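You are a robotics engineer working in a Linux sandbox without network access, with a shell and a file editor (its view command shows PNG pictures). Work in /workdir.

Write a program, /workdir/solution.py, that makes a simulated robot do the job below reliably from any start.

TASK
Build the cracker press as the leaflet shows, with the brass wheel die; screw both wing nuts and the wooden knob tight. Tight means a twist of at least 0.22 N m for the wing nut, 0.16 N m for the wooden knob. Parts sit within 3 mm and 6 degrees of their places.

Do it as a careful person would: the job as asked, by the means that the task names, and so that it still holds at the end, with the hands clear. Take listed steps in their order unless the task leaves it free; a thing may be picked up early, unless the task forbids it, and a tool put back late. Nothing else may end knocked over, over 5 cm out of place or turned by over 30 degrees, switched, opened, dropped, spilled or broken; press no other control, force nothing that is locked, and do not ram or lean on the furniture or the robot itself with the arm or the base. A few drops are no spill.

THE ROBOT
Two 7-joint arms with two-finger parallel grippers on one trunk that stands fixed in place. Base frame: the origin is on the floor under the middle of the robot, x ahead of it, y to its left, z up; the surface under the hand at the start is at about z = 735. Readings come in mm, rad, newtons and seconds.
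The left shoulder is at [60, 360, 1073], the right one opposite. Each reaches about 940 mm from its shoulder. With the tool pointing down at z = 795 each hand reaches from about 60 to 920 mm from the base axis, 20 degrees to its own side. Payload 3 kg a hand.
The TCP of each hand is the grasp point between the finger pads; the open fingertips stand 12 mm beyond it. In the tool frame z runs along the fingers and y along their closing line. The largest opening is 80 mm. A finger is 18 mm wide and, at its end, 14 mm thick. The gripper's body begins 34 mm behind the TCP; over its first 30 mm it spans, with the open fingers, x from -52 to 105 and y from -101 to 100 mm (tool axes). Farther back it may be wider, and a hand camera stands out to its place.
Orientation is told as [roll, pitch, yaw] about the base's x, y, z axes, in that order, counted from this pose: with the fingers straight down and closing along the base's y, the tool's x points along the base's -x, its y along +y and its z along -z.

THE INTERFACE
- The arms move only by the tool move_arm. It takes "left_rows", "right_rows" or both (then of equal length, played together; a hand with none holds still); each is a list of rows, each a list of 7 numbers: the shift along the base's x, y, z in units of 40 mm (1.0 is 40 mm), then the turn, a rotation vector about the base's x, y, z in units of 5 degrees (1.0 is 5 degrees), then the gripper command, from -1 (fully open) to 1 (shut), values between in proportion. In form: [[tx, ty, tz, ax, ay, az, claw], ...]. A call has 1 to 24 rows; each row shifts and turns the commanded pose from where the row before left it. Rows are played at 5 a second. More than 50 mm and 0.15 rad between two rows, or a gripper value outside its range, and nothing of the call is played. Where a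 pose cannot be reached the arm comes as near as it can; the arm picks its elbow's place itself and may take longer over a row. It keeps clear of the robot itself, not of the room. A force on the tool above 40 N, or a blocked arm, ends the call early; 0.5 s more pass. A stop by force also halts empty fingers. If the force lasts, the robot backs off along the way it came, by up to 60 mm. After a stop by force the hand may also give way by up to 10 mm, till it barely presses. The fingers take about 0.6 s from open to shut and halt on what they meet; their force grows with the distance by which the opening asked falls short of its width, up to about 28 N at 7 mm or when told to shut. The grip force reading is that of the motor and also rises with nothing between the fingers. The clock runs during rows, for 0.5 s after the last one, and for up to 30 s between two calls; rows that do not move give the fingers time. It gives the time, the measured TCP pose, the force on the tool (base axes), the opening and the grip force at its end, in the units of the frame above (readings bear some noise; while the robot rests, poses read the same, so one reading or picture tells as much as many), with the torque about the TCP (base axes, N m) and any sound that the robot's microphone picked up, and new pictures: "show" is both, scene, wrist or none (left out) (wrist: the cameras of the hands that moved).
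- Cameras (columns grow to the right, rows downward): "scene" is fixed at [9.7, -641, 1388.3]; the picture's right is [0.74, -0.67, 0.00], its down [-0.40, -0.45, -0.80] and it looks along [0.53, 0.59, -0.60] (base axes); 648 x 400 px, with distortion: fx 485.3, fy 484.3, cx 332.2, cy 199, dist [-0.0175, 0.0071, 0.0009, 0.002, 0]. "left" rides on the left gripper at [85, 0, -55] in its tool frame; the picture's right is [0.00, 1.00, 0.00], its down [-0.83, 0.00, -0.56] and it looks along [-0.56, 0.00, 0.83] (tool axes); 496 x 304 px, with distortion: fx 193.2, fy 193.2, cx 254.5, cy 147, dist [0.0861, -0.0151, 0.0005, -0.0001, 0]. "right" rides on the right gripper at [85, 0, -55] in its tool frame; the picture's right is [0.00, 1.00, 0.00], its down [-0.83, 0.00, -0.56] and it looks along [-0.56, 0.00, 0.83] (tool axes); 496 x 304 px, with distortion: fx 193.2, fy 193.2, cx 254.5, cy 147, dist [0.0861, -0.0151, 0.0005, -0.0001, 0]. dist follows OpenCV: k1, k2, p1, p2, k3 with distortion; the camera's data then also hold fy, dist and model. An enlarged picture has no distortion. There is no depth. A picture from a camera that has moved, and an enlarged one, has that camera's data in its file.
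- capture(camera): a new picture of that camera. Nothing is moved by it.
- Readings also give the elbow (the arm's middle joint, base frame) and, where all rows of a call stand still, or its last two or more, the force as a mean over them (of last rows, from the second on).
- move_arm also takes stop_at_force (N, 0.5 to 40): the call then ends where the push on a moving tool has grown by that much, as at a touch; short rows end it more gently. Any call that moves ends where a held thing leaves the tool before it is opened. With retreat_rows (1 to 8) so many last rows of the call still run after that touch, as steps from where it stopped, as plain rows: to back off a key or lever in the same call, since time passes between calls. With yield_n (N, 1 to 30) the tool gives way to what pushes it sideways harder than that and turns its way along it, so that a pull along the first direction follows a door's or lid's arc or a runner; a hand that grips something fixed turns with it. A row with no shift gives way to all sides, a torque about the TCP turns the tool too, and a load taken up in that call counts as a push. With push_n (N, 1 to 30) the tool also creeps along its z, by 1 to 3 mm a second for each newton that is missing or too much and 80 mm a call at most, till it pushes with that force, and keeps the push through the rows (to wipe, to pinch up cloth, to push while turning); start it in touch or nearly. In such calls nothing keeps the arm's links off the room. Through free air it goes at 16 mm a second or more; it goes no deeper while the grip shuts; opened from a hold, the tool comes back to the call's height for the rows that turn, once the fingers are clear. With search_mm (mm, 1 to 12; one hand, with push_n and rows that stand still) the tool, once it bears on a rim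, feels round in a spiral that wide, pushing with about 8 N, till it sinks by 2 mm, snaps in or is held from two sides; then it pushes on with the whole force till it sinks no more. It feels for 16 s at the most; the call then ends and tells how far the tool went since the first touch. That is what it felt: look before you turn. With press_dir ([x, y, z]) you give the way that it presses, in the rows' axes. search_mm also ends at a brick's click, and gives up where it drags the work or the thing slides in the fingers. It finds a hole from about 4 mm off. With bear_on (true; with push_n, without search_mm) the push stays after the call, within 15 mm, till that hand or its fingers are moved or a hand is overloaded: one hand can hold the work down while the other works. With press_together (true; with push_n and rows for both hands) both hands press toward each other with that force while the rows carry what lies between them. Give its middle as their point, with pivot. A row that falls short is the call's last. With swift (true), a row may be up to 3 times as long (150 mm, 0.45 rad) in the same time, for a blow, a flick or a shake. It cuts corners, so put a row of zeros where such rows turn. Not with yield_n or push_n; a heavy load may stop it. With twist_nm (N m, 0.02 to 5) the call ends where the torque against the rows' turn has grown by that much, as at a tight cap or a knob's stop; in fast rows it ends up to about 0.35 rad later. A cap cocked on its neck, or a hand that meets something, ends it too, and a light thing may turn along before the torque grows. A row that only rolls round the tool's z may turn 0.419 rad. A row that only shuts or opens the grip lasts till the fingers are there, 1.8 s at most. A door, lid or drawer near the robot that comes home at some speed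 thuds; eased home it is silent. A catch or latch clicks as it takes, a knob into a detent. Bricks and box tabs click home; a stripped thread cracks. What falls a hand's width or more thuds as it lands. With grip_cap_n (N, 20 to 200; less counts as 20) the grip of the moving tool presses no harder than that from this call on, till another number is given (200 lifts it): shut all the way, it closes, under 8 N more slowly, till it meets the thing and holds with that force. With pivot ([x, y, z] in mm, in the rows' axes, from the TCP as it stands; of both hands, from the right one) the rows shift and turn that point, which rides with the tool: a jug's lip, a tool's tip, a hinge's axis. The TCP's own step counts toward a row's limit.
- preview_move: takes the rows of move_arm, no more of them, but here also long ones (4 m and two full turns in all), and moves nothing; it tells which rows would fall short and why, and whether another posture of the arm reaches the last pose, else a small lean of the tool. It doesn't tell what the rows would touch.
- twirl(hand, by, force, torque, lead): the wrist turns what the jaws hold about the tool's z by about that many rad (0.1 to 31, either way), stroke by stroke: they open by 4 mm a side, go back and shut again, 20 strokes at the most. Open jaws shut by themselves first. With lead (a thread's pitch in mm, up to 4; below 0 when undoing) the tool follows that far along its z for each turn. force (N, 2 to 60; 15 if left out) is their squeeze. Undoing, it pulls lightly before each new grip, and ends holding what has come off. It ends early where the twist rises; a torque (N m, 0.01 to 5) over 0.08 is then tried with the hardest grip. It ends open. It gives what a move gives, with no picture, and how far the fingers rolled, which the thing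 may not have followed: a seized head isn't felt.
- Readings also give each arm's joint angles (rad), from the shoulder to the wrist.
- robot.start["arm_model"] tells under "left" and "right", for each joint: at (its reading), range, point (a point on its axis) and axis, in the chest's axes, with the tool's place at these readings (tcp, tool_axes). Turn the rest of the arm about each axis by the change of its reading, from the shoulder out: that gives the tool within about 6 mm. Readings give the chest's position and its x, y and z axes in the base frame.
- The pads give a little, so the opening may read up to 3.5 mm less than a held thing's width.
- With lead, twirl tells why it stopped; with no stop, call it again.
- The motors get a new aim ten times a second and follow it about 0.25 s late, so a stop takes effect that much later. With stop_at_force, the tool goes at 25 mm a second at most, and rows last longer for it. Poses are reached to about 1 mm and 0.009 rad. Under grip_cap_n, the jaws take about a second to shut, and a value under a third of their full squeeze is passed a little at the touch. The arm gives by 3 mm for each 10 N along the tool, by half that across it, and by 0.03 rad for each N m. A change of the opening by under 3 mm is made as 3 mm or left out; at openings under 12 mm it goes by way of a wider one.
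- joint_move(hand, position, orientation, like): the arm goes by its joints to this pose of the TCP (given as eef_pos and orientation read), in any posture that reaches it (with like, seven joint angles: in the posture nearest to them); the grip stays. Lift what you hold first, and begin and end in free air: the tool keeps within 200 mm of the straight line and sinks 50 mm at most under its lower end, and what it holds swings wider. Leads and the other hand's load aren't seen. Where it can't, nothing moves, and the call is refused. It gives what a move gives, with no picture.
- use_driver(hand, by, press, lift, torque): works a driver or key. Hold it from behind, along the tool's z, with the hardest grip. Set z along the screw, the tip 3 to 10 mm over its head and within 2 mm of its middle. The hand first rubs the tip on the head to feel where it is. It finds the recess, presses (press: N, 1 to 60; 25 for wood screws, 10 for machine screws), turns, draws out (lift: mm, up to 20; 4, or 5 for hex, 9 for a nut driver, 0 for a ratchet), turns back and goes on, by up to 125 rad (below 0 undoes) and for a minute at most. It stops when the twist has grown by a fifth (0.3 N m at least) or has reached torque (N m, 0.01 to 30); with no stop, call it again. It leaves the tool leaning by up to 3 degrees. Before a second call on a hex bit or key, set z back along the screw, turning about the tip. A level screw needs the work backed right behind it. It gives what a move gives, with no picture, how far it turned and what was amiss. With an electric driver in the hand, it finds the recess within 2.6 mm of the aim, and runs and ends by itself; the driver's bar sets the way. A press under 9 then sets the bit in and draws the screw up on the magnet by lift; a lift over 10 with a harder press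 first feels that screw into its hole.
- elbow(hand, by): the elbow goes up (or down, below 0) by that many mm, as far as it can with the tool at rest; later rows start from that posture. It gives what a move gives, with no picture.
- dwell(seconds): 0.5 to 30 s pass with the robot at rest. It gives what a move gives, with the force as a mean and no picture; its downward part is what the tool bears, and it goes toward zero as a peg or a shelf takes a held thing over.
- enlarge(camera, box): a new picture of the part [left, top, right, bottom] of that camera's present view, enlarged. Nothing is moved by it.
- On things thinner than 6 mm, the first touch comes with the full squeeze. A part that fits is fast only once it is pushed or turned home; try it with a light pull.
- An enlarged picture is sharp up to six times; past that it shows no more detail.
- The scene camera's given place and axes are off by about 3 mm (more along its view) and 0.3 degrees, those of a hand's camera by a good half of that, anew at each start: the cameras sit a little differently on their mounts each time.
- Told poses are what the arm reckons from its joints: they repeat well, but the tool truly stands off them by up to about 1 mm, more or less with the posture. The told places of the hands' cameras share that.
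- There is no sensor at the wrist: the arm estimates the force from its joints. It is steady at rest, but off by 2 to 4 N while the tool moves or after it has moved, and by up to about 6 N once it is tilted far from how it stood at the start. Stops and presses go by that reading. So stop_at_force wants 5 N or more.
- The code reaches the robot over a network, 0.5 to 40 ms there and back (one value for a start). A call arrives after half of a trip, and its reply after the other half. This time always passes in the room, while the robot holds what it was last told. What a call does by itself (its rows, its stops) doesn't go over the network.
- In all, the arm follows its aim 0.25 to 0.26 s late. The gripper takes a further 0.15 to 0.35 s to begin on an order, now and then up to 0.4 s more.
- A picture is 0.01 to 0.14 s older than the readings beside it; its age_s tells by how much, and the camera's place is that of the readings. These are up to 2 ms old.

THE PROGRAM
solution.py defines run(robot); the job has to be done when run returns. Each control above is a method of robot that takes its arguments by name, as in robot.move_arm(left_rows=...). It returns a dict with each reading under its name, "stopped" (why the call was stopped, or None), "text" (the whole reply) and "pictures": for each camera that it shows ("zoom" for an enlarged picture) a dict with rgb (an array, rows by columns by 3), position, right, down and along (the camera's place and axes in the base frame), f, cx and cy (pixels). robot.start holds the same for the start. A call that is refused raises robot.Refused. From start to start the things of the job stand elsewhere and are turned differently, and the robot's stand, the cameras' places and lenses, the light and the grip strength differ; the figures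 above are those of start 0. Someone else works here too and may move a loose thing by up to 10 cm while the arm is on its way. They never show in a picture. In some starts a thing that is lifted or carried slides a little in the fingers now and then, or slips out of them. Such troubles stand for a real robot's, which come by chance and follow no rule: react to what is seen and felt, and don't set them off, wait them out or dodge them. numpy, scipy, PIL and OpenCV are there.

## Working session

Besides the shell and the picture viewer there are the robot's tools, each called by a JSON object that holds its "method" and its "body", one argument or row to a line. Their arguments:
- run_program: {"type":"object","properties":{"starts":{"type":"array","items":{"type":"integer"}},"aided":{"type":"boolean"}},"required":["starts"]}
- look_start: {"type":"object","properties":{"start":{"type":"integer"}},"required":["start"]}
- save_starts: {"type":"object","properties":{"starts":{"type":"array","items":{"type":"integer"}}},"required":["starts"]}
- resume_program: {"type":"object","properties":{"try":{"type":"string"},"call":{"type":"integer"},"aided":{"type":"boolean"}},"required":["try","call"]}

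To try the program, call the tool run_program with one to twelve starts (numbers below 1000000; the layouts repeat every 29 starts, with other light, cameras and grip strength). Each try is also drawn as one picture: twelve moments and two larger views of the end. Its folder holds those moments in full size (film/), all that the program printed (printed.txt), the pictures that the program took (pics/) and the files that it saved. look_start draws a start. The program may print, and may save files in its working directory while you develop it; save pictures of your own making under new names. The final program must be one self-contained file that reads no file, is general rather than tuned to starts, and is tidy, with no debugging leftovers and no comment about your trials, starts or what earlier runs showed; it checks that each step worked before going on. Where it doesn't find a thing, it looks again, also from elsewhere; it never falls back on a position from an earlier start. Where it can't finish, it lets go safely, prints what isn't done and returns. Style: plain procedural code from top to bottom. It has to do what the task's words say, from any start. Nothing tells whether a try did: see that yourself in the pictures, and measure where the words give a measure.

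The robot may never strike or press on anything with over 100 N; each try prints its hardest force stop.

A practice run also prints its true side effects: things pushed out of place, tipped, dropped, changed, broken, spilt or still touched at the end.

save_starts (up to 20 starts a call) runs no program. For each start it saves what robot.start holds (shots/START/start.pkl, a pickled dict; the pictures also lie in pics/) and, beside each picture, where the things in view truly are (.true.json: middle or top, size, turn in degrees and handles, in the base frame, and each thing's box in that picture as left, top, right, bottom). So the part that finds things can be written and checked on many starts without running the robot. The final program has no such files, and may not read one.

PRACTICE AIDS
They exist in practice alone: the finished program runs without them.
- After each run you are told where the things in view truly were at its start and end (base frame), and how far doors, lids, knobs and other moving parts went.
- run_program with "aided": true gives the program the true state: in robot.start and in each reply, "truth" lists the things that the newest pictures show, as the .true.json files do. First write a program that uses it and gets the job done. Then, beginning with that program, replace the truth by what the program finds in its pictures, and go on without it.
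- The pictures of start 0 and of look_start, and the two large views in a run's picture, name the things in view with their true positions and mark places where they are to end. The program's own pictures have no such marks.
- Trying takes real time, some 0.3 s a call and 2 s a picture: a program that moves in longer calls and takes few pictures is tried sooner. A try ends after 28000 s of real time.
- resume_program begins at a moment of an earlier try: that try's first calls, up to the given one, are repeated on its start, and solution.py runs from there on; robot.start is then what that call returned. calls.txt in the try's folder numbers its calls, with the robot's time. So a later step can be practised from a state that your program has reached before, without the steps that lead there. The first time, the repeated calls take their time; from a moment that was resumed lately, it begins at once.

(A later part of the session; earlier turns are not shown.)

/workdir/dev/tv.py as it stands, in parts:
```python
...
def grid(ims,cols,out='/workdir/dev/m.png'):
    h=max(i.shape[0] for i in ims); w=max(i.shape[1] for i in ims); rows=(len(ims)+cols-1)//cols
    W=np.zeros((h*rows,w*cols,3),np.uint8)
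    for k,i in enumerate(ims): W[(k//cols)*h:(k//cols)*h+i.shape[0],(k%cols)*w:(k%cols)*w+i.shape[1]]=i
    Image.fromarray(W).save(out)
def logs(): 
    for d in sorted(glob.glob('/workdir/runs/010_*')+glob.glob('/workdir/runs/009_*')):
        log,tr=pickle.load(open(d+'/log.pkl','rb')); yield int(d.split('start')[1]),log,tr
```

```bash
cd /workdir; cat dev/p1_shapes.py
```

```text
"""Builds the cracker press in the order of its leaflet. Lengths are in mm; poses are 4 x 4 matrices."""
import cv2
import numpy as np
from scipy.spatial.transform import Rotation

cv2.setNumThreads(1)

TABLE = 735.0
TRAY_FLOOR = 6.0
POST_X, POST_TOP, BASE_TOP = 56.0, 191.0, 15.0
HANDS = ('left', 'right')


# ---------------------------------------------------------------- poses

def shift(x=0.0, y=0.0, z=0.0):
    pose = np.eye(4)
    pose[:3, 3] = x, y, z
    return pose


def turn(axis, degrees):
    c, s = np.cos(np.radians(degrees)), np.sin(np.radians(degrees))
    i, j = {'x': (1, 2), 'y': (2, 0), 'z': (0, 1)}[axis]
    pose = np.eye(4)
    pose[i, i], pose[i, j], pose[j, i], pose[j, j] = c, -s, s, c
    return pose


def inverse(pose):
    back = np.eye(4)
    back[:3, :3] = pose[:3, :3].T
    back[:3, 3] = -pose[:3, :3].T @ pose[:3, 3]
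    return back


def apply(pose, points):
    return np.asarray(points, float) @ pose[:3, :3].T + pose[:3, 3]


def unit(vectors):
    return vectors / np.maximum(np.linalg.norm(vectors, axis=-1, keepdims=True), 1e-9)


def wrap(degrees, period=360.0):
    return (degrees + period / 2) % period - period / 2


def heading(pose):
    return np.degrees(np.arctan2(pose[1, 0], pose[0, 0]))


def tilt(pose):
    return np.degrees(np.arccos(np.clip(pose[2, 2], -1, 1)))


def apart(a, b):
    """The level distance between two poses."""
    return np.linalg.norm(a[:2, 3] - b[:2, 3])


DOWN = turn('y', 180)


# ---------------------------------------------------------------- shapes of the things

def block(x0, x1, y0, y1, z0, z1, frame=np.eye(4)):
    middle = shift((x0 + x1) / 2, (y0 + y1) / 2, (z0 + z1) / 2)
    return False, frame @ middle, np.abs([x1 - x0, y1 - y0, z1 - z0]) / 2


def cylinder(r, z0, z1, x=0.0, y=0.0, frame=np.eye(4)):
    return True, frame @ shift(x, y, (z0 + z1) / 2), np.array([r, r, (z1 - z0) / 2])


def line(a, b, spacing=2.0):
    """Points along an edge, each followed by the edge's direction."""
    a, b = np.array(a, float), np.array(b, float)
    n = max(2, int(np.linalg.norm(b - a) / spacing))
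    points = a + (np.arange(n)[:, None] + 0.5) / n * (b - a)
    return np.hstack([points, np.tile(unit(b - a), (n, 1))])


def chain(corners, spacing=2.0):
    return np.vstack([line(a, b, spacing) for a, b in zip(corners, corners[1:])])


def rectangle(x, y, z, spacing=4.0):
    return chain([(x, y, z), (-x, y, z), (-x, -y, z), (x, -y, z), (x, y, z)], spacing)


def circle(r, z, x=0.0, n=48):
    a = np.arange(n) * 2 * np.pi / n
    return np.column_stack([x + r * np.cos(a), r * np.sin(a), np.full(n, z), -np.sin(a), np.cos(a), np.zeros(n)])


def skin(solid, spacing):
    """Points all over the surface of a solid."""
    is_round, frame, half = solid
    x, y, z = (np.linspace(-h, h, 2 + int(2 * h / spacing)) for h in half)
    if is_round:
        rings = [(half[0], h) for h in z] + [(r, h) for r in x[(x > 0) & (x < half[0])] for h in z[[0, -1]]]
        points = np.vstack([circle(r, h, n=max(8, int(2 * np.pi * r / spacing)))[:, :3] for r, h in rings])
    else:
        points = np.stack(np.meshgrid(x, y, z), -1).reshape(-1, 3)
        points = points[(np.abs(points) > half - 1e-6).any(1)]
    return apply(frame, points)


def shape(solids, edges, tubes=(), colour=None, face=None, period=0, spacing=5.0):
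    """A thing's model. Solids hide and obstruct; edges and the flanks of tubes (r, z0, z1, x) are matched in
    pictures; face holds points of the thing's colour; period is its symmetry about z (0: round)."""
    return dict(solids=solids, edges=np.vstack(edges), tubes=tubes, colour=colour, period=period,
                face=None if face is None else np.vstack(face)[:, :3],
                skin=np.vstack([skin(s, spacing) for s in solids]))


def tube(r, bore, height, colour):
    return shape([cylinder(r, 0, height)], [circle(r, height), circle(bore, height, n=32), circle(r, 0)],
                 [(r, 0, height, 0)], colour, [circle((r + bore) / 2, height, n=16)])


def disc(colour):
    return shape([cylinder(24, 0, 10)], [circle(23.6, 10, n=64), circle(24, 0.4, n=32)], (), colour,
                 [circle(20, 10, n=16)])


def tray(fittings):
    rims = [block(-125, 125, 136 * s, 140 * s, 6, 12) for s in (-1, 1)]
    rims += [block(121 * s, 125 * s, -140, 140, 6, 12) for s in (-1, 1)]
    return shape(rims + fittings, [rectangle(125, 140, 12, 10), rectangle(125, 140, 0, 10)], (), 'slate',
                 [rectangle(110, 125, 6, 20)], 180)


def wing(side):
    outline = [(8.5, 2.8), (15.2, 6.2), (18.8, 14), (17, 21), (11, 21), (7.3, 12)]
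    return np.vstack([chain([(side * x, y, z) for x, z in outline], 1.5) for y in (-2, 2)])


SIDES = (-1, 1)
SHEET = turn('y', 26.8)
SHAPES = {
    'base': shape([block(-85, 85, -55, 55, 0, BASE_TOP), cylinder(32.5, BASE_TOP, BASE_TOP + 4)]
                  + [cylinder(4, BASE_TOP, POST_TOP - 2, s * POST_X) for s in SIDES],
                  [rectangle(84.5, 54.5, BASE_TOP - 0.5, 5), rectangle(84.5, 54.5, 0.5, 5)]
                  + [circle(3.8, POST_TOP - 2, s * POST_X, 20) for s in SIDES],
                  [(4, BASE_TOP, POST_TOP - 2, s * POST_X) for s in SIDES], 'red',
                  [rectangle(77, 47, BASE_TOP, 12), rectangle(40, 38, BASE_TOP, 12)], 180),
    'dish': shape([cylinder(28.5, 0, 18)], [circle(28.5, 18, n=64), circle(27, 18, n=32), circle(28.5, 0)],
                  [(28.5, 0, 18, 0)], 'steel', [circle(20, 18, n=12), circle(8, 18, n=4)]),
    'black spacer': tube(9, 4.5, 46, 'black'),
    'white spacer': tube(9, 4.5, 90, 'white'),
    'holder': shape([block(-70, 70, -28.5, 28.5, 0, 8), cylinder(29, 8, 25)],
                    [rectangle(70, 28.5, 8), circle(29, 25), circle(26, 25)]
                    + [circle(5, 8, s * POST_X, 20) for s in SIDES], [(29, 8, 25, 0)], 'steel',
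                    [line((42 * s, -22, 8), (42 * s, 22, 8), 6) for s in SIDES], 180),
    'die': disc('brass'),
    'spare die': disc('steel'),
    'barrel': tube(24, 21, 80, 'steel'),
    'plunger': shape([cylinder(20, 0, 14), block(-4.75, 4.75, -4.75, 4.75, 14, 128), cylinder(3.8, 128, 140)],
                     [circle(19.7, 14), circle(20, 0, n=24), rectangle(4.75, 4.75, 128, 1.5), circle(3.6, 139, n=16)]
                     + [line((4.75 * a, 4.75 * b, 14), (4.75 * a, 4.75 * b, 128), 6) for a in SIDES for b in SIDES],
                     [(3.7, 128, 139, 0)], 'white', [circle(14, 14, n=16)], 90),
    'top plate': shape([block(-70, 70, -26, 26, 0, 12)],
                       [rectangle(70, 26, 12), rectangle(70, 26, 0, 6), rectangle(5.5, 5.5, 12, 2)]
                       + [circle(5, 12, s * POST_X, 16) for s in SIDES], (), 'red',
                       [rectangle(64, 19, 12, 10)], 180),
    'nut': shape([cylinder(8.3, 0, 12)] + [block(8 * s, 17 * s, -2, 2, 7, 21) for s in SIDES],
                 [circle(8.3, 12, n=24), circle(8.3, 0, n=24), wing(-1), wing(1)], [(8.3, 0, 12, 0)], 'brass',
                 [line((10 * s, 0, 8), (15 * s, 0, 18), 3) for s in SIDES] + [circle(6.5, 9, n=6)], 180, 3),
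    'ring': tube(15, 7.8, 14, 'blue'),
    'knob': shape([cylinder(11, 0, 18), cylinder(21, 19, 38)], [circle(11, 0, n=24)], [(11, 0, 16, 0)], 'beech',
                  [circle(16, 39, n=12), circle(6, 41, n=4)]),
    'left tray': tray([block(x - 4, x + 4, y - 20, y + 20, 6, 14) for x in (-75, 5) for y in (-20, 80)]
                      + [cylinder(3.5, 6, 24, x, -95) for x in (-85, -20)]),
    'right tray': tray([]),
    'leaflet': shape([block(0, 1, -210, 210, 0, 297, SHEET)],
                     [chain(apply(SHEET, [(0, 210, 297), (0, 210, 0), (0, -210, 0), (0, -210, 297)]), 8)], (),
                     'white', [apply(SHEET, line((0, -200, 4), (0, 200, 4), 10)[:, :3])], 360, 12),
}
KNOB_HEAD = np.array([(21, 19), (24, 24), (24, 32), (20, 38), (10, 41)])


def fingers(opening):
    """The solids of both fingers in the tool's frame."""
    solids = []
    for s in SIDES:
        face = shift(y=s * opening / 2)
        solids += [block(-9, 9, 0, 14 * s, -5, 12.5, face), block(-10.5, 10.5, 10 * s, 24 * s, -34, -22, face),
                   block(-10, 10, -3.5, 3.5, -21, 0, face @ shift(0, 11.5 * s, -4) @ turn('x', 27 * s))]
    return solids


def finger_shape(opening):
    ridges = [((7.5, 1, 12), (7.5, 13, 12)), ((-9, 1, -5), (-9, 8, -5)), ((-9, 0, -5), (-9, 0, 1)),
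              ((9, 14, -4), (9, 14, 8)), ((9, 9.5, -4), (9, 9.5, 8)), ((9, 14.5, -6), (10.5, 23, -20))]
    edges = [line(*[(x, s * (opening / 2 + y), z) for x, y, z in ends], 0.7) for ends in ridges for s in SIDES]
    return dict(solids=[], edges=np.vstack(edges), tubes=(), colour=None, face=None)


def placed(solids, pose):
    return [(is_round, pose @ frame, half) for is_round, frame, half in solids]
```

```bash
cd /workdir; cat dev/p2_vision.py; cat dev/tv.py; cat dev/lib0.py
```

```text
# ---------------------------------------------------------------- pictures

def make_view(picture, camera, screen):
    """A picture without distortion, its gradients, its camera's pose and the solids that stand before the lens."""
    rgb = picture['rgb']
    lens = np.array([[picture['f'], 0, picture['cx']], [0, picture.get('fy', picture['f']), picture['cy']], [0, 0, 1]])
    if np.any(picture.get('dist', 0)):
        rgb = cv2.undistort(rgb, lens, np.array(picture['dist'], float))
    smooth = cv2.GaussianBlur(rgb.astype(np.float32), (0, 0), 0.9)
    level = np.log(smooth + 20)
    return dict(rgb=smooth, matrix=lens @ inverse(camera)[:3], eye=camera[:3, 3], f=lens[0, 0], screen=screen,
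                dx=cv2.Sobel(level, -1, 1, 0) / 8, dy=cv2.Sobel(level, -1, 0, 1) / 8)


def project(view, points):
    """The pixels of points, and their depths."""
    q = points @ view['matrix'][:, :3].T + view['matrix'][:, 3]
    return q[..., :2] / np.maximum(q[..., 2:], 1e-3), q[..., 2]


def pick(image, pixels):
    pixels = pixels.astype(np.float32)
    return cv2.remap(image, pixels[..., 0], pixels[..., 1], cv2.INTER_LINEAR, borderMode=cv2.BORDER_REPLICATE)


def ramp(x, low, high):
    return np.clip((x - low) / (high - low), 0, 1)


def likeness(rgb, colour, light):
    """How well pixels match a named colour, from 0 to 1; light is the brightness of the table."""
    r, g, b = (rgb[..., i] + 4 for i in range(3))
    warmth, level = (r - b) / np.maximum(r, b), (r + g + b) / (3 * light)
    if colour == 'red':
        return ramp((r - 2 * g + b) / r, 0.12, 0.28) * ramp(warmth, 0.2, 0.35)
    if colour == 'brass':
        return ramp((g - b) / g, 0.42, 0.58) * ramp(g / r, 0.45, 0.55)
    if colour == 'beech':
        return ramp(warmth, 0.35, 0.5) * ramp((g - b) / g, 0.7, 0.6) * ramp(g / r, 0.48, 0.58)
    if colour == 'blue':
        return ramp(-warmth, 0.38, 0.52)
    if colour == 'slate':
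        return ramp(warmth, 0.12, 0.02) * ramp(level, 1.5, 1.2)
    if colour == 'black':
        return ramp(level, 0.6, 0.35)
    if colour == 'white':
        return ramp(level, 0.9, 1.3) * ramp(np.abs(warmth), 0.4, 0.28)
    return ramp(np.abs(warmth), 0.45, 0.33)


def hidden(points, eye, solids, slack):
    """Which points lie behind or in one of the solids, each grown by slack."""
    behind = np.zeros(len(points), bool)
    for is_round, frame, half in solids:
        half = half + slack
        start = (points - frame[:3, 3]) @ frame[:3, :3]
        ray = (eye - points) @ frame[:3, :3] + 1e-9
        low, high = (-half - start) / ray, (half - start) / ray
        enter, leave = np.minimum(low, high), np.maximum(low, high)
        if is_round:
            a, b = (ray[:, :2] ** 2).sum(1), (ray[:, :2] * start[:, :2]).sum(1)
            root = np.sqrt(np.maximum(b * b - a * ((start[:, :2] ** 2).sum(1) - half[0] ** 2), 0))
            enter[:, :2], leave[:, :2] = ((-b - root) / a)[:, None], ((-b + root) / a)[:, None]
        behind |= np.maximum(enter.max(1), 0) < np.minimum(leave.min(1), 1)
    return behind


def in_sight(view, points, others):
    pixels, depth = project(view, points)
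    rows, columns = view['rgb'].shape[:2]
    inside = (depth > 20) & (pixels > 3).all(1) & (pixels < (columns - 4, rows - 4)).all(1)
    return inside & ~hidden(points, view['eye'], view['screen'] + others, 1.0)


def outline(model, pose, view, others):
    """The edge points of a model that a view can see, with their directions, in the model's frame."""
    eye = apply(inverse(pose), view['eye'])
    edges = [model['edges']]
    for r, z0, z1, x in model['tubes']:
        away = np.hypot(eye[0] - x, eye[1])
        if away > 1.5 * r:
            for a in np.arctan2(eye[1], eye[0] - x) + np.arccos(r / away) * np.array(SIDES):
                foot = (x + r * np.cos(a), r * np.sin(a))
                edges.append(line((*foot, z0), (*foot, z1), max(1.2, (z1 - z0) / 24)))
    edges = np.vstack(edges)
    edges = edges[~hidden(edges[:, :3], eye, model['solids'], -0.35)]
    if model is SHAPES['knob']:
        rims = np.array([circle(r, z, n=64) for r, z in KNOB_HEAD])
        sight = unit(rims[1, :, :3] - eye)
        outward = np.cross(sight, rims[1, :, 3:])
        outward *= np.sign((outward * (rims[1, :, :3] - (0, 0, 28))).sum(1, keepdims=True))
        outermost = ((rims[..., :3] - eye) * outward).sum(2).argmax(0)
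        edges = np.vstack([edges, rims[outermost, np.arange(64)]])
    return edges[in_sight(view, apply(pose, edges[:, :3]), others)]


def nearest_edges(view, points, directions, reach):
    """For each point the picture's edge across it: its way in the picture, how far off it is (mm), its strength."""
    pixels, depth = project(view, points)
    along = unit(project(view, points + 0.1 * directions)[0] - pixels)
    across = along[:, ::-1] * (1, -1)
    scale = view['f'] / depth
    span = np.maximum(reach * scale, 1.5)[:, None]
    steps = np.linspace(-1, 1, 2 * int(np.clip(span.max(), 4, 30)) + 1)
    probes = pixels[:, None] + (span * steps)[..., None] * across[:, None]
    dx, dy = (sum(pick(view[key], probes + k * along[:, None]) for k in (-1.5, 0, 1.5)) / 3 for key in ('dx', 'dy'))
    normal, lengthwise = (np.linalg.norm(dx * v[:, :1, None] + dy * v[:, 1:, None], axis=2) for v in (across, along))
    strength = np.maximum(normal - lengthwise, 0)
    inner = strength[:, 1:-1]
    peaks = (inner >= strength[:, :-2]) & (inner > strength[:, 2:])
    merit = peaks * inner / (inner + 0.06) * np.exp(-1.5 * steps[1:-1] ** 2)
    best, rows = merit.argmax(1) + 1, np.arange(len(points))
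    before, top, after = (strength[rows, best + k] for k in (-1, 0, 1))
    between = np.clip((after - before) / (2 * np.maximum(2 * top - before - after, 1e-6)), -0.5, 0.5)
    offset = (steps[best] + between * (steps[1] - steps[0])) * span[:, 0] / scale
    slope = across @ view['matrix'][:2, :3] - (across * pixels).sum(1, keepdims=True) * view['matrix'][2, :3]
    return slope / view['f'], offset, ramp(top, 0.012, 0.06) * (merit.max(1) > 0), 1 / scale


def fit(model, pose, views, freedom, reach, others=(), axes=None, pivot=None):
    """Moves a model until its edges lie on those of the views. Freedom is the expected error of the first pose: three
    shifts (mm) and three turns (degrees) in axes, about pivot. Gives the pose and a score from 0 to 1."""
    axes = np.eye(3) if axes is None else axes[:3, :3]
    pivot = pose[:3, 3] if pivot is None else np.array(pivot, float)
    spread = np.maximum(np.array(freedom, float), 1e-3) * np.repeat([1, np.pi / 180], 3)
    state, first, score = np.zeros(6), pose, 0.0
    for k, span in enumerate(np.r_[np.geomspace(reach, 0.8, 6), 0.8, 0.8]):
        if k % 3 == 0:
            edges = [outline(model, pose, view, list(others)) for view in views]
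        if sum(map(len, edges)) < 12:
            return first, 0.0
        rows = []
        for view, seen in zip(views, edges):
            if len(seen):
                points = apply(pose, seen[:, :3])
                slope, offset, strength, grain = nearest_edges(view, points, seen[:, 3:] @ pose[:3, :3].T, span)
                lever = np.cross(points - pivot - axes @ state[:3], slope)
                rows.append(np.column_stack([slope @ axes, lever @ axes, offset, strength, grain]))
        rows = np.vstack(rows)
        jacobian, (offset, strength, grain) = rows[:, :6], rows[:, 6:].T
        score = np.mean(strength * np.exp(-(offset / np.hypot(0.6, grain)) ** 2))
        noise, step = np.hypot(0.25 * span, 0.6 * grain), np.zeros(6)
        for _ in range(4):
            weight = strength / (1 + ((offset - jacobian @ step) / (1.5 * noise)) ** 2) / noise ** 2 * 30 / len(rows)
            step = np.linalg.solve(jacobian.T * weight @ jacobian + np.diag(spread ** -2),
                                   jacobian.T * weight @ offset - state / spread ** 2)
        state += step
        motion = shift(*pivot + axes @ state[:3])
        motion[:3, :3] = Rotation.from_rotvec(axes @ state[3:]).as_matrix()
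        pose = motion @ shift(*-pivot) @ first
    return pose, score


def colour_match(model, pose, views, light, others=()):
    """The share of a model's face that has its colour in the views."""
    points, found = apply(pose, model['face']), []
    for view in views:
        seen = points[in_sight(view, points, list(others))]
        if len(seen):
            found.append(likeness(pick(view['rgb'], project(view, seen)[0][None])[0], model['colour'], light))
    return np.concatenate(found).mean() if found else 0.0

import pickle,glob,json,time,sys
from PIL import Image
exec(open('/workdir/dev/p1_shapes.py').read()); exec(open('/workdir/dev/p2_vision.py').read())
def tool(pos,ori):
    T=shift(*pos); T[:3,:3]=Rotation.from_euler('xyz',ori).as_matrix(); return T@DOWN
def campose(p):
    T=shift(*p['position']); T[:3,:3]=Rotation.from_matrix(np.array([p['right'],p['down'],p['along']]).T).as_matrix(); return T
NOM=shift(85,0,-55); NOM[:3,:3]=Rotation.from_matrix(np.array([[0,1,0],[-.8265,0,-.563],[-.563,0,.8265]]).T).as_matrix()
def draw(view,items,s=2,crop=None):
    im=cv2.resize(np.clip(view['rgb']*1.3,0,255).astype(np.uint8),None,fx=s,fy=s,interpolation=cv2.INTER_CUBIC)
    for model,pose,*o in items:
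        e=outline(model,pose,view,o[0] if o else [])
        for u,v in project(view,apply(pose,e[:,:3]))[0]: cv2.circle(im,(int(round((u+.5)*s-.5)),int(round((v+.5)*s-.5))),1 if s>1 else 0,(0,255,0),-1)
    if crop: im=im[crop[1]*s:crop[3]*s,crop[0]*s:crop[2]*s]
    return im
def grid(ims,cols,out='/workdir/dev/m.png'):
    h=max(i.shape[0] for i in ims); w=max(i.shape[1] for i in ims); rows=(len(ims)+cols-1)//cols
    W=np.zeros((h*rows,w*cols,3),np.uint8)
    for k,i in enumerate(ims): W[(k//cols)*h:(k//cols)*h+i.shape[0],(k%cols)*w:(k%cols)*w+i.shape[1]]=i
    Image.fromarray(W).save(out)
def logs(): 
    for d in sorted(glob.glob('/workdir/runs/010_*')+glob.glob('/workdir/runs/009_*')):
        log,tr=pickle.load(open(d+'/log.pkl','rb')); yield int(d.split('start')[1]),log,tr
import numpy as np, pickle, cv2, time
from scipy.spatial.transform import Rotation as Rot
R0=np.diag([-1.,1,-1])
S={}
def rz(d): return Rot.from_euler('z',d,degrees=True).as_matrix()
def ry(d): return Rot.from_euler('y',d,degrees=True).as_matrix()
def rx(d): return Rot.from_euler('x',d,degrees=True).as_matrix()
def init(robot):
    S['robot']=robot; S['r']=robot.start; S['grip']={'left':-1,'right':-1}
def pose(h):
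    r=S['r']; return np.array(r[h+'_eef_pos'],float), Rot.from_euler('xyz',r[h+'_orientation']).as_matrix()@R0
def rows_to(h,p,R,step=30,astep=7,n=None):
    p0,Ra=pose(h)
    if R is None: R=Ra
    d=np.array(p,float)-p0; w=Rot.from_matrix(R@Ra.T).as_rotvec(degrees=True)
    n=n or int(max(1,np.ceil(np.linalg.norm(d)/step),np.ceil(np.linalg.norm(w)/astep)))
    return [[*(d/n/40),*(w/n/5),S['grip'][h]]]*n
def go(h,p,R=None,step=30,astep=7,**kw):
    rows=rows_to(h,p,R,step,astep)
    while rows:
        S['r']=S['robot'].move_arm(**{h+'_rows':[list(map(float,x)) for x in rows[:24]]},**kw); rows=rows[24:]
        if S['r']['stopped']: print('stopped',S['r']['stopped']); break
    return S['r']
def grip(h,mm,**kw):
    S['grip'][h]=float(np.clip(1-mm/40,-1,1))
    S['r']=S['robot'].move_arm(**{h+'_rows':[[0,0,0,0,0,0,S['grip'][h]]]},**kw); return S['r']
def show(h,tag=''):
    r=S['r']; print(tag,'t',r['clock'],r[h+'_eef_pos'],r[h+'_orientation'],'F',r[h+'_ft_force'],'M',r[h+'_moment'],'w',r[h+'_gripper_width'],r[h+'_finger_force'],r['stopped'])
def proj(pic,P):
    d=np.array(P,float)-pic['position']; x=d@pic['right']/(d@pic['along']); y=d@pic['down']/(d@pic['along'])
    k=pic.get('dist',[0]*5); r2=x*x+y*y; g=1+k[0]*r2+k[1]*r2*r2
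    return np.stack([pic['cx']+pic['f']*(x*g+2*k[2]*x*y+k[3]*(r2+2*x*x)),pic['cy']+pic.get('fy',pic['f'])*(y*g+k[2]*(r2+2*y*y)+2*k[3]*x*y)],-1)
def campic(h):
    pic=dict(S['robot'].start['pictures'][h])
    if h!='scene':
        p,R=pose(h); pic['position']=p+R@[85,0,-55]; pic['right']=R@[0,1,0]; pic['down']=R@[-.8265,0,-.563]; pic['along']=R@[-.563,0,.8265]
    return pic
def zoom(h,P,rad):
    pic=campic(h); u,v=proj(pic,P); H,W=pic['rgb'].shape[:2]
    s=rad*pic['f']/((np.array(P)-pic['position'])@pic['along']); s=max(s,H/12)
    box=[u-s*W/H,v-s,u+s*W/H,v+s]
    box=[int(round(x)) for x in np.clip(box,0,[W,H,W,H])]
    return S['robot'].enlarge(camera=h,box=box)['pictures']['zoom']
def truth(name):
    return [t for t in S['robot'].start['truth'] if t['name']==name]
```

```bash
cd /workdir; head -c 5000 dev/list.txt; cat dev/t.py; cat dev/e7.py dev/e6.py; ls runs; cat shots/0/pics/*left.true.json 2>/dev/null | head -c 1500; ls shots/0 shots/0/pics
```

```text
press base
   0 538 -72 830 170 110 191 -158 0 735 926
   1 517 -72 830 170 110 191 35 0 735 926
   2 701 -72 830 170 110 191 168 0 735 926
   3 663 -17 830 170 110 191 3 0 735 926
   4 649 79 830 170 110 191 -11 0 735 926
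   5 587 99 830 170 110 191 -148 0 735 926
   6 592 -41 830 170 110 191 -107 0 735 926
   7 678 -113 830 170 110 191 59 0 735 926
   8 677 8 830 170 110 191 -103 0 735 926
   9 476 73 830 170 110 191 -65 0 735 926
   10 623 -6 830 170 110 191 -137 0 735 926
   11 730 2 830 170 110 191 -160 0 735 926
   12 719 58 830 170 110 191 152 0 735 926
   13 532 -6 830 170 110 191 -125 0 735 926
   14 693 -34 830 170 110 191 -8 0 735 926
   15 738 -6 830 170 110 191 84 0 735 926
   16 476 10 830 170 110 191 166 0 735 926
   17 569 -7 830 170 110 191 -144 0 735 926
   18 625 16 830 170 110 191 -172 0 735 926
   19 624 57 830 170 110 191 112 0 735 926
steel drip dish
   0 539 108 750 57 57 18 -73 0 741 759
   1 470 115 750 57 57 18 -90 0 741 759
   2 623 99 750 57 57 18 -88 0 741 759
   3 573 211 750 57 57 18 -89 0 741 759
   4 613 252 750 57 57 18 -59 0 741 759
   5 579 259 750 57 57 18 -53 0 741 759
   6 537 136 750 57 57 18 -7 0 741 759
   7 570 115 750 57 57 18 -90 0 741 759
   8 626 199 750 57 57 18 -91 0 741 759
   9 457 268 750 57 57 18 -58 0 741 759
   10 520 165 750 57 57 18 -90 0 741 759
   11 615 187 750 57 57 18 -84 0 741 759
   12 589 306 750 57 57 18 39 0 741 759
   13 511 189 750 57 57 18 -83 0 741 759
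   14 547 192 750 57 57 18 32 0 741 759
   15 598 214 750 57 57 18 -148 0 741 759
   16 400 266 750 57 57 18 -97 0 741 759
   17 447 234 750 57 57 18 134 0 741 759
   18 558 156 750 57 57 18 -96 0 741 759
   19 852 383 744 57 57 18 -159 0 735 753
short black spacer
   0 433 117 764 18 18 46 180 0 741 787
   0 481 228 764 18 18 46 -152 0 741 787
   1 395 271 758 18 18 46 -25 0 735 781
   1 444 229 764 18 18 46 96 0 741 787
   2 581 284 764 18 18 46 -13 0 741 787
   2 774 217 764 18 18 46 104 0 741 787
   3 731 391 764 18 18 46 179 0 741 787
   3 701 321 764 18 18 46 145 0 741 787
   4 544 405 758 18 18 46 140 0 735 781
   4 626 353 764 18 18 46 -89 0 741 787
   5 445 448 758 18 18 46 -88 0 735 781
   5 515 256 764 18 18 46 71 0 741 787
   6 704 327 764 18 18 46 -167 0 741 787
   6 615 140 764 18 18 46 -61 0 741 787
   7 501 187 758 18 18 46 34 0 735 781
   7 637 134 764 18 18 46 65 0 741 787
   8 730 424 758 18 18 46 5 0 735 781
   8 685 202 764 18 18 46 19 0 741 787
   9 427 389 764 18 18 46 158 0 741 787
   9 553 254 764 18 18 46 -37 0 741 787
   10 479 230 764 18 18 46 -131 0 741 787
   10 756 139 758 18 18 46 64 0 735 781
   11 576 365 764 18 18 46 83 0 741 787
   11 676 197 764 18 18 46 -139 0 741 787
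   12 615 406 764 18 18 46 8 0 741 787
   12 876 340 758 18 18 46 150 0 735 781
   13 630 371 764 18 18 46 -72 0 741 787
   13 489 282 764 18 18 46 -83 0 741 787
   14 460 295 758 18 18 46 -55 0 735 781
   14 560 260 764 18 18 46 -90 0 741 787
   15 543 358 758 18 18 46 106 0 735 781
   15 710 178 764 18 18 46 -69 0 741 787
   16 493 428 758 18 18 46 -155 0 735 781
   16 432 323 764 18 18 46 15 0 741 787
   17 392 372 758 18 18 46 -144 0 735 781
   17 511 187 764 18 18 46 -109 0 741 787
   18 503 366 758 18 18 46 -133 0 735 781
   18 707 244 764 18 18 46 61 0 741 787
   19 571 203 758 18 18 46 93 0 735 781
   19 538 362 764 18 18 46 166 0 741 787
long white spacer
   0 598 104 786 18 18 90 -94 0 741 831
   0 658 100 786 18 18 90 -94 0 741 831
   1 600 105 786 18 18 90 -90 0 741 831
   1 660 105 786 18 18 90 -90 0 741 831
   2 753 93 786 18 18 90 -88 0 741 831
   2 813 95 786 18 18 90 -88 0 741 831
   3 703 203 786 18 18 90 -89 0 741 831
   3 763 204 786 18 18 90 -89 0 741 831
   4 767 250 786 18 18 90 -89 0 741 831
   4 827 250 786 18 18 90 -89 0 741 831
   5 650 255 786 18 18 90 -90 0 741 831
   5 710 255 786 18 18 90 -90 0 741 831
   6 690 138 786 18 18 90 -91 0 741 831
   6 750 136 786 18 18 90 -91 0 741 831
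   7 700 105 786 18 18 90 -90 0 741 831
   7 760 105 786 18 18 90 -90 0 741 831
   8 755 187 786 18 18 90 -91 0 741 831
   8 815 186 786 18 18 90 -91 0 741 831
   9 602 239 786 18 18 90 -88 0 741 831
   9 662 241 786 18 18 90 -88 0 741 831
   10 650 155 786 18 18 90 -90 0 741 831
   10 710 155 786 18 18 90 -90 0 741 831
   11 746 190 786 18 18 90 -84 0 741 831
   11 805 195 786 18 18 90 -84 0 741 831
   12 733 259 786 18 18 90 -94 0 741 831
   12 793 255 786 18 18 90 -94 0 741 831
   13 641 195 786 18 18 90 -83 0 741 831
   13 701 203 786 18 18 90 -83 0 741 831
   14 700 155 786 18 18 90 -90 0 741 831
   14 760 155 786 18 18 90 -90 0 741 831
   15 750 155 786 18 18 90 -90 0 741 831
   15 810 155 786 18 18 90 -90 0 741 831
   16 548 201 786 18 18 90 -95 0 741 831
   16 608 196 786 18 18 90 -95 0 741 831
   17 600 205 786 18 18 90 -90 0 741 831
   17 660 205 786 18 18 90 -90 0 741 831
   18 700 155 786 18 18 90 -90 0 741 831
   18 760 155 786 18 18 90 -90 0 741 831
   19 700 255 786 18 18 90 -90 0 741 831
   19 760 255 786 18 18 90 -90 0 741 831
die holder
   0 542 229 761 140 58 25from tv import *
ims=[];R={'left':[],'right':[]}
for s,log,tr in logs():
    for h in HANDS:
        out=[]
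        for e in log:
            if e['hand']==h and e['tag']=='fingers':
                v=make_view(e['pic'],NOM,[]); m=finger_shape(e['w'])
                P,sc=fit(m,np.eye(4),[v],[3,3,3,0,0,0],4); out+=[np.round(P[:3,3],2),round(sc,2)]
                R[h].append(P[:3,3])
        if len(ims)<4: ims.append(draw(v,[(m,P)],4,(20,90,160,270)))
        if s in (0,1,3,4,6): print(s,h,*out)
for h in HANDS: print(h,np.mean(R[h],0),np.std(R[h],0))
grid(ims[:3],3)
def run(robot):
    init(robot)
    go('left',[500,400,1100],R0)
    go('right',[500,-272,1000],R0)
    go('right',[430,-400,960],ry(-20)@R0)
    go('right',[450,-400,800],ry(-20)@R0)
    robot.capture(camera='right')
    zoom('right',[585,-447,761],30)
    go('right',[480,-370,900],ry(-35)@R0)
    zoom('right',[622,-368,811],80)
    zoom('right',[622,-368,870],20)
    zoom('right',[622,-368,750],20)
def run(robot):
    init(robot); log=[]
    def keep(tag,h,r,key):
        pic=r['pictures'][key]; log.append(dict(tag=tag,hand=h,pic=pic,pos=S['r'][h+'_eef_pos'],ori=S['r'][h+'_orientation'],w=S['r'][h+'_gripper_width'],truth=r.get('truth')))
    for k,(x,y,t) in enumerate([(500,200,15),(610,380,15),(720,220,12)]):
        R=ry(t)@R0
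        a=rows_to('left',[x,y,1040],R,45); b=rows_to('right',[x,-y,1040],R,45); n=max(len(a),len(b))
        a=rows_to('left',[x,y,1040],R,n=n); b=rows_to('right',[x,-y,1040],R,n=n)
        S['r']=r=robot.move_arm(left_rows=[list(map(float,q)) for q in a],right_rows=[list(map(float,q)) for q in b],show='wrist')
        if r['stopped']: print(r['stopped'])
        for h in ('left','right'):
            keep('wide%d'%k,h,r,h)
            if k!=1: keep('fingers',h,robot.enlarge(camera=h,box=[100,150,410,304]),'zoom')
    pickle.dump((log,robot.start['truth']),open('log.pkl','wb'))
002_start0
003_start1
004_start0
005_start0
006_start0
007_start0
008_start0
009_start12
009_start2
009_start5
009_start7
010_start0
010_start1
010_start10
010_start14
010_start16
010_start17
010_start18
010_start19
010_start3
010_start4
010_start6
010_start9
011_start0
{"time_s": 0.0, "things": [{"name": "press base", "centre": [538.0, -72.0, 830.0], "size": [170.0, 110.0, 191.0], "yaw": -158.0, "tilt": 0, "foot_top_z": [735.0, 926.0], "box": [-20, -22, 176, 157]}, {"name": "steel drip dish", "centre": [539.0, 108.0, 750.0], "size": [57.0, 57.0, 18.0], "yaw": -73.0, "tilt": 0, "foot_top_z": [741.0, 759.0], "box": [206, 48, 242, 87]}, {"name": "short black spacer", "centre": [433.0, 117.0, 764.0], "size": [18.0, 18.0, 46.0], "yaw": 180.0, "tilt": 0, "foot_top_z": [741.0, 787.0]}, {"name": "long white spacer", "centre": [598.0, 104.0, 786.0], "size": [18.0, 18.0, 90.0], "yaw": -94.0, "tilt": 0, "foot_top_z": [741.0, 831.0], "box": [213, 95, 232, 126]}, {"name": "short black spacer", "centre": [481.0, 228.0, 764.0], "size": [18.0, 18.0, 46.0], "yaw": -152.0, "tilt": 0, "foot_top_z": [741.0, 787.0], "box": [295, 17, 314, 34]}, {"name": "long white spacer", "centre": [658.0, 100.0, 786.0], "size": [18.0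, 18.0, 90.0], "yaw": -94.0, "tilt": 0, "foot_top_z": [741.0, 831.0], "box": [215, 124, 231, 157]}, {"name": "die holder", "centre": [542.0, 229.0, 761.0], "size": [140.0, 58.0, 25.0], "yaw": -94.0, "tilt": 0, "foot_top_z": [749.0, 774.0], "box": [254, 45, 347, 91]}, {"name": "red top plate", "centre": [704.0, 224.0, 751.0], "size": [140.0, 52.0, 12.0], "yaw": -83.0, "tilt": 15, "foot_top_z": [735.0, 766.0], "box": [251, 136, 321, 160]}, {"name": "brass wheel die", "centre": [554.0, -361.0, 752.0], "size": [48.0, 48.0, 10.0], "yaw": -89.0, "tilt":shots/0:
pics
start.pkl

shots/0/pics:
000_left.json
000_left.png
000_left.true.json
000_right.json
000_right.png
000_right.true.json
000_scene.json
000_scene.png
000_scene.true.json
```

View /workdir/start0/pics/000_scene.png

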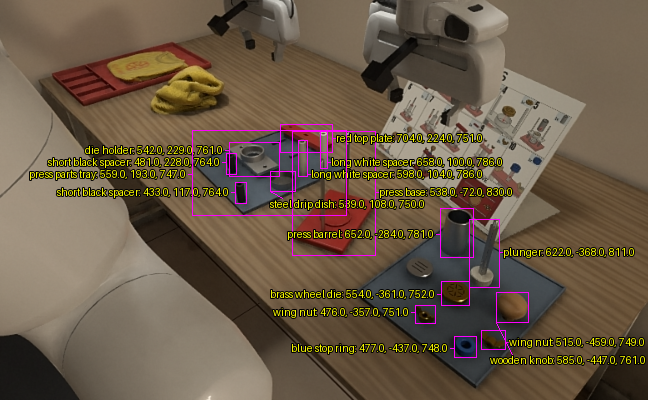

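```bash
cd /workdir; tail -c +4960 dev/list.txt | awk '{ if ($0 ~ /^[a-z]/) printf "\n%s: ", $0; else printf "[%s|%s,%s,%s y%s t%s f%s] ", $1,$2,$3,$4,$8,$9,$10 }' | head -c 9000
```

```text
[831|,, y t f] 
die holder: [0|542,229,761 y-94 t0 f749] [1|535,225,761 y-90 t0 f749] [2|684,211,761 y-88 t0 f749] [3|636,322,761 y-89 t0 f749] [4|700,369,761 y-89 t0 f749] [5|784,368,753 y112 t6 f735] [6|628,259,761 y-91 t0 f749] [7|654,233,759 y-47 t5 f741] [8|692,308,761 y-91 t0 f749] [9|570,367,761 y126 t0 f749] [10|585,275,761 y-90 t0 f749] [11|669,303,761 y-84 t0 f749] [12|678,384,761 y-94 t0 f749] [13|562,306,761 y-83 t0 f749] [14|635,275,761 y-90 t0 f749] [15|685,275,761 y-90 t0 f749] [16|493,326,761 y-95 t0 f749] [17|535,325,761 y-90 t0 f749] [18|635,275,761 y-90 t0 f749] [19|635,375,761 y-90 t0 f749] 
red top plate: [0|704,224,751 y-83 t15 f735] [1|711,218,749 y28 t6 f735] [2|879,213,747 y-51 t6 f735] [3|786,323,750 y90 t7 f741] [4|862,365,751 y-161 t8 f735] [5|685,375,755 y-90 t0 f749] [6|762,259,752 y13 t3 f742] [7|842,193,747 y-13 t5 f735] [8|800,281,755 y-55 t0 f749] [9|725,366,747 y-109 t7 f735] [10|727,263,752 y-27 t4 f741] [11|842,307,750 y176 t7 f735] [12|760,354,755 y87 t0 f749] [13|745,296,749 y14 t6 f735] [14|786,254,751 y151 t3 f741] [15|785,275,755 y-90 t0 f749] [16|684,295,748 y-26 t5 f735] [17|704,315,750 y-22 t7 f735] [18|818,257,749 y-156 t6 f735] [19|735,375,755 y-90 t0 f749] 
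brass wheel die: [0|554,-361,752 y-89 t0 f747] [1|531,-372,752 y-98 t0 f747] [2|661,-375,752 y-82 t0 f747] [3|625,-270,752 y-81 t0 f747] [4|648,-245,752 y-108 t0 f747] [5|547,-231,752 y-111 t0 f747] [6|616,-312,752 y-101 t0 f747] [7|586,-386,752 y-102 t0 f747] [8|667,-252,752 y-84 t0 f747] [9|514,-228,752 y-87 t0 f747] [10|555,-288,752 y-73 t0 f747] [11|634,-311,752 y-74 t0 f747] [12|688,-197,752 y-93 t0 f747] [13|574,-261,752 y-92 t0 f747] [14|618,-308,752 y-63 t0 f747] [15|664,-336,752 y-94 t0 f747] [16|477,-289,752 y-75 t0 f747] [17|488,-266,752 y-95 t0 f747] [18|598,-332,752 y-86 t0 f747] [19|630,-234,752 y-84 t0 f747] 
press barrel: [0|652,-284,781 y-89 t0 f741] [1|617,-294,781 y16 t0 f741] [2|730,-305,781 y-178 t0 f741] [3|688,-208,781 y-5 t0 f741] [4|587,-319,781 y106 t0 f741] [5|667,-197,781 y-111 t0 f741] [6|728,-258,781 y-101 t0 f741] [7|651,-474,781 y-156 t0 f741] [8|758,-167,781 y-84 t0 f741] [9|610,-148,781 y-87 t0 f741] [10|642,-178,781 y171 t0 f741] [11|710,-212,781 y-74 t0 f741] [12|764,-265,781 y-5 t0 f741] [13|656,-177,781 y-148 t0 f741] [14|677,-253,781 y-137 t0 f741] [15|769,-269,781 y-94 t0 f741] [16|554,-191,781 y-75 t0 f741] [17|613,-196,781 y15 t0 f741] [18|687,-265,781 y-92 t0 f741] [19|710,-182,781 y-159 t0 f741] 
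plunger: [0|622,-368,811 y-112 t0 f741] [1|428,-430,811 y-70 t0 f741] [2|724,-396,811 y108 t0 f741] [3|721,-288,811 y-103 t0 f741] [4|742,-280,811 y-108 t0 f741] [5|609,-256,811 y-24 t0 f741] [6|713,-336,811 y-101 t0 f741] [7|728,-340,811 y126 t0 f741] [8|738,-278,811 y-95 t0 f741] [9|603,-263,811 y-171 t0 f741] [10|648,-335,811 y44 t0 f741] [11|732,-289,811 y-74 t0 f741] [12|604,-155,811 y73 t0 f741] [13|673,-271,811 y-92 t0 f741] [14|732,-332,811 y91 t0 f741] [15|763,-349,811 y-94 t0 f741] [16|571,-290,811 y61 t0 f741] [17|556,-363,811 y-100 t0 f741] [18|669,-389,811 y60 t0 f741] [19|707,-253,811 y-122 t0 f741] 
blue stop ring: [0|477,-437,748 y-89 t0 f741] [1|588,-453,748 y43 t0 f741] [2|595,-461,748 y-82 t0 f741] [3|560,-356,748 y-81 t0 f741] [4|701,-326,748 y-172 t0 f741] [5|475,-160,748 y-66 t0 f741] [6|511,-355,748 y5 t0 f741] [7|523,-451,748 y-176 t0 f741] [8|627,-328,748 y99 t0 f741] [9|428,-338,748 y96 t0 f741] [10|536,-404,748 y164 t0 f741] [11|578,-320,748 y-144 t0 f741] [12|589,-226,748 y116 t0 f741] [13|662,-321,748 y93 t0 f741] [14|600,-397,748 y37 t0 f741] [15|617,-401,748 y-66 t0 f741] [16|444,-394,748 y26 t0 f741] [17|557,-262,748 y-4 t0 f741] [18|554,-403,748 y-21 t0 f741] [19|581,-269,748 y-79 t0 f741] 
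wing nut: [0|515,-459,749 y98 t90 f741] [0|476,-357,751 y-89 t0 f741] [1|428,-203,743 y-50 t90 f735] [1|469,-344,749 y161 t90 f741] [2|546,-226,743 y115 t90 f735] [2|583,-382,751 y-82 t0 f741] [3|506,-179,749 y-109 t90 f741] [3|534,-250,749 y78 t90 f741] [4|700,-95,743 y113 t90 f735] [4|566,-234,749 y-150 t90 f741] [5|491,-90,749 y65 t90 f741] [5|607,-328,749 y-145 t90 f741] [6|554,-404,749 y27 t90 f741] [6|520,-283,749 y-134 t90 f741] [7|500,-308,749 y-85 t90 f741] [7|514,-391,749 y-79 t90 f741] [8|557,-202,749 y121 t90 f741] [8|565,-294,749 y-109 t90 f741] [9|432,-154,751 y-87 t0 f741] [9|436,-227,751 y-87 t0 f741] [10|457,-236,751 y-73 t0 f741] [10|465,-287,749 y-17 t90 f741] [11|551,-278,749 y22 t90 f741] [11|752,-367,749 y-26 t90 f741] [12|743,-181,749 y86 t90 f741] [12|628,-87,749 y-58 t90 f741] [13|473,-159,749 y-9 t90 f741] [13|470,-250,749 y75 t90 f741] [14|513,-274,751 y-63 t0 f741] [14|468,-388,743 y47 t90 f735] [15|592,-252,751 y-94 t0 f741] [15|667,-435,749 y75 t90 f741] [16|358,-212,749 y-61 t90 f741] [16|400,-304,751 y-75 t0 f741] [17|400,-172,749 y10 t90 f741] [17|403,-242,749 y122 t90 f741] [18|515,-260,751 y-86 t0 f741] [18|657,-172,743 y-38 t90 f735] [19|547,-218,749 y-50 t90 f741] [19|501,-272,743 y-9 t90 f729] 
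wooden knob: [0|585,-447,761 y83 t0 f741] [1|518,-468,761 y-113 t0 f741] [2|708,-477,761 y96 t0 f741] [3|685,-368,761 y102 t0 f741] [4|579,-164,761 y-90 t0 f741] [5|506,-299,761 y-114 t0 f741] [6|648,-389,761 y155 t0 f741] [7|579,-465,761 y-102 t0 f741] [8|725,-352,761 y-24 t0 f741] [9|526,-335,761 y86 t0 f741] [10|587,-360,761 y-73 t0 f741] [11|628,-388,761 y-122 t0 f741] [12|836,-129,761 y95 t0 f741] [13|575,-362,761 y75 t0 f741] [14|662,-374,761 y-63 t0 f741] [15|740,-439,761 y-47 t0 f741] [16|568,-375,761 y164 t0 f741] [17|492,-344,761 y-95 t0 f741] [18|510,-340,761 y97 t0 f741] [19|624,-336,761 y-75 t0 f741] 
press parts tray: [0|559,193,747 y-94 t0 f735] [7|655,190,747 y-90 t0 f735] [9|554,322,747 y-88 t0 f735] [12|695,348,747 y-94 t0 f735] [16|510,290,747 y-95 t0 f735] [17|555,290,747 y-90 t0 f735] 
steel ribbon die: [1|542,-294,752 y-98 t0 f747] [2|649,-298,752 y-82 t0 f747] [3|613,-193,752 y-81 t0 f747] [4|672,-171,752 y-108 t0 f747] [5|575,-158,752 y-111 t0 f747] [6|631,-235,752 y-101 t0 f747] [8|659,-174,752 y-84 t0 f747] [11|613,-236,752 y-74 t0 f747] [13|577,-184,752 y-92 t0 f747] [14|583,-239,752 y-63 t0 f747] [15|670,-258,752 y-94 t0 f747] [18|592,-255,752 y-86 t0 f747] [19|622,-157,752 y-84 t0 f747] 
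press fittings tray: [10|574,-283,741 y-73 t0 f735] 
```

```bash
cd /workdir/dev; cat > t.py <<'E'
from tv import *
ims=[]
for s,log,tr in logs():
    e=[e for e in log if e['tag']=='wide0']
    print(s,[ (x['hand'],int(np.median(x['pic']['rgb']))) for x in e], [x['pic']['rgb'].shape for x in log if x['tag'] in('fingers','half')][:2])
    if s in (1,4,10,16,19,9):
        ims+= [x['pic']['rgb'] for x in e]
grid(ims,4)
E
python t.py
```

```text
12 [('left', 101), ('right', 89)] [(305, 496, 3), (305, 496, 3)]
2 [('left', 94), ('right', 93)] [(305, 496, 3), (305, 496, 3)]
5 [('left', 91), ('right', 85)] [(305, 496, 3), (305, 496, 3)]
7 [('left', 94), ('right', 84)] [(305, 496, 3), (305, 496, 3)]
0 [('left', 102), ('right', 83)] [(305, 496, 3), (305, 496, 3)]
1 [('left', 123), ('right', 104)] [(305, 496, 3), (305, 496, 3)]
10 [('left', 87), ('right', 72)] [(305, 496, 3), (305, 496, 3)]
14 [('left', 101), ('right', 102)] [(305, 496, 3), (305, 496, 3)]
16 [('left', 87), ('right', 89)] [(305, 496, 3), (305, 496, 3)]
17 [('left', 84), ('right', 81)] [(305, 496, 3), (305, 496, 3)]
18 [('left', 122), ('right', 108)] [(305, 496, 3), (305, 496, 3)]
19 [('left', 103), ('right', 94)] [(305, 496, 3), (305, 496, 3)]
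3 [('left', 87), ('right', 92)] [(305, 496, 3), (305, 496, 3)]
4 [('left', 105), ('right', 95)] [(305, 496, 3), (305, 496, 3)]
6 [('left', 79), ('right', 78)] [(305, 496, 3), (305, 496, 3)]
9 [('left', 104), ('right', 96)] [(305, 496, 3), (305, 496, 3)]
```

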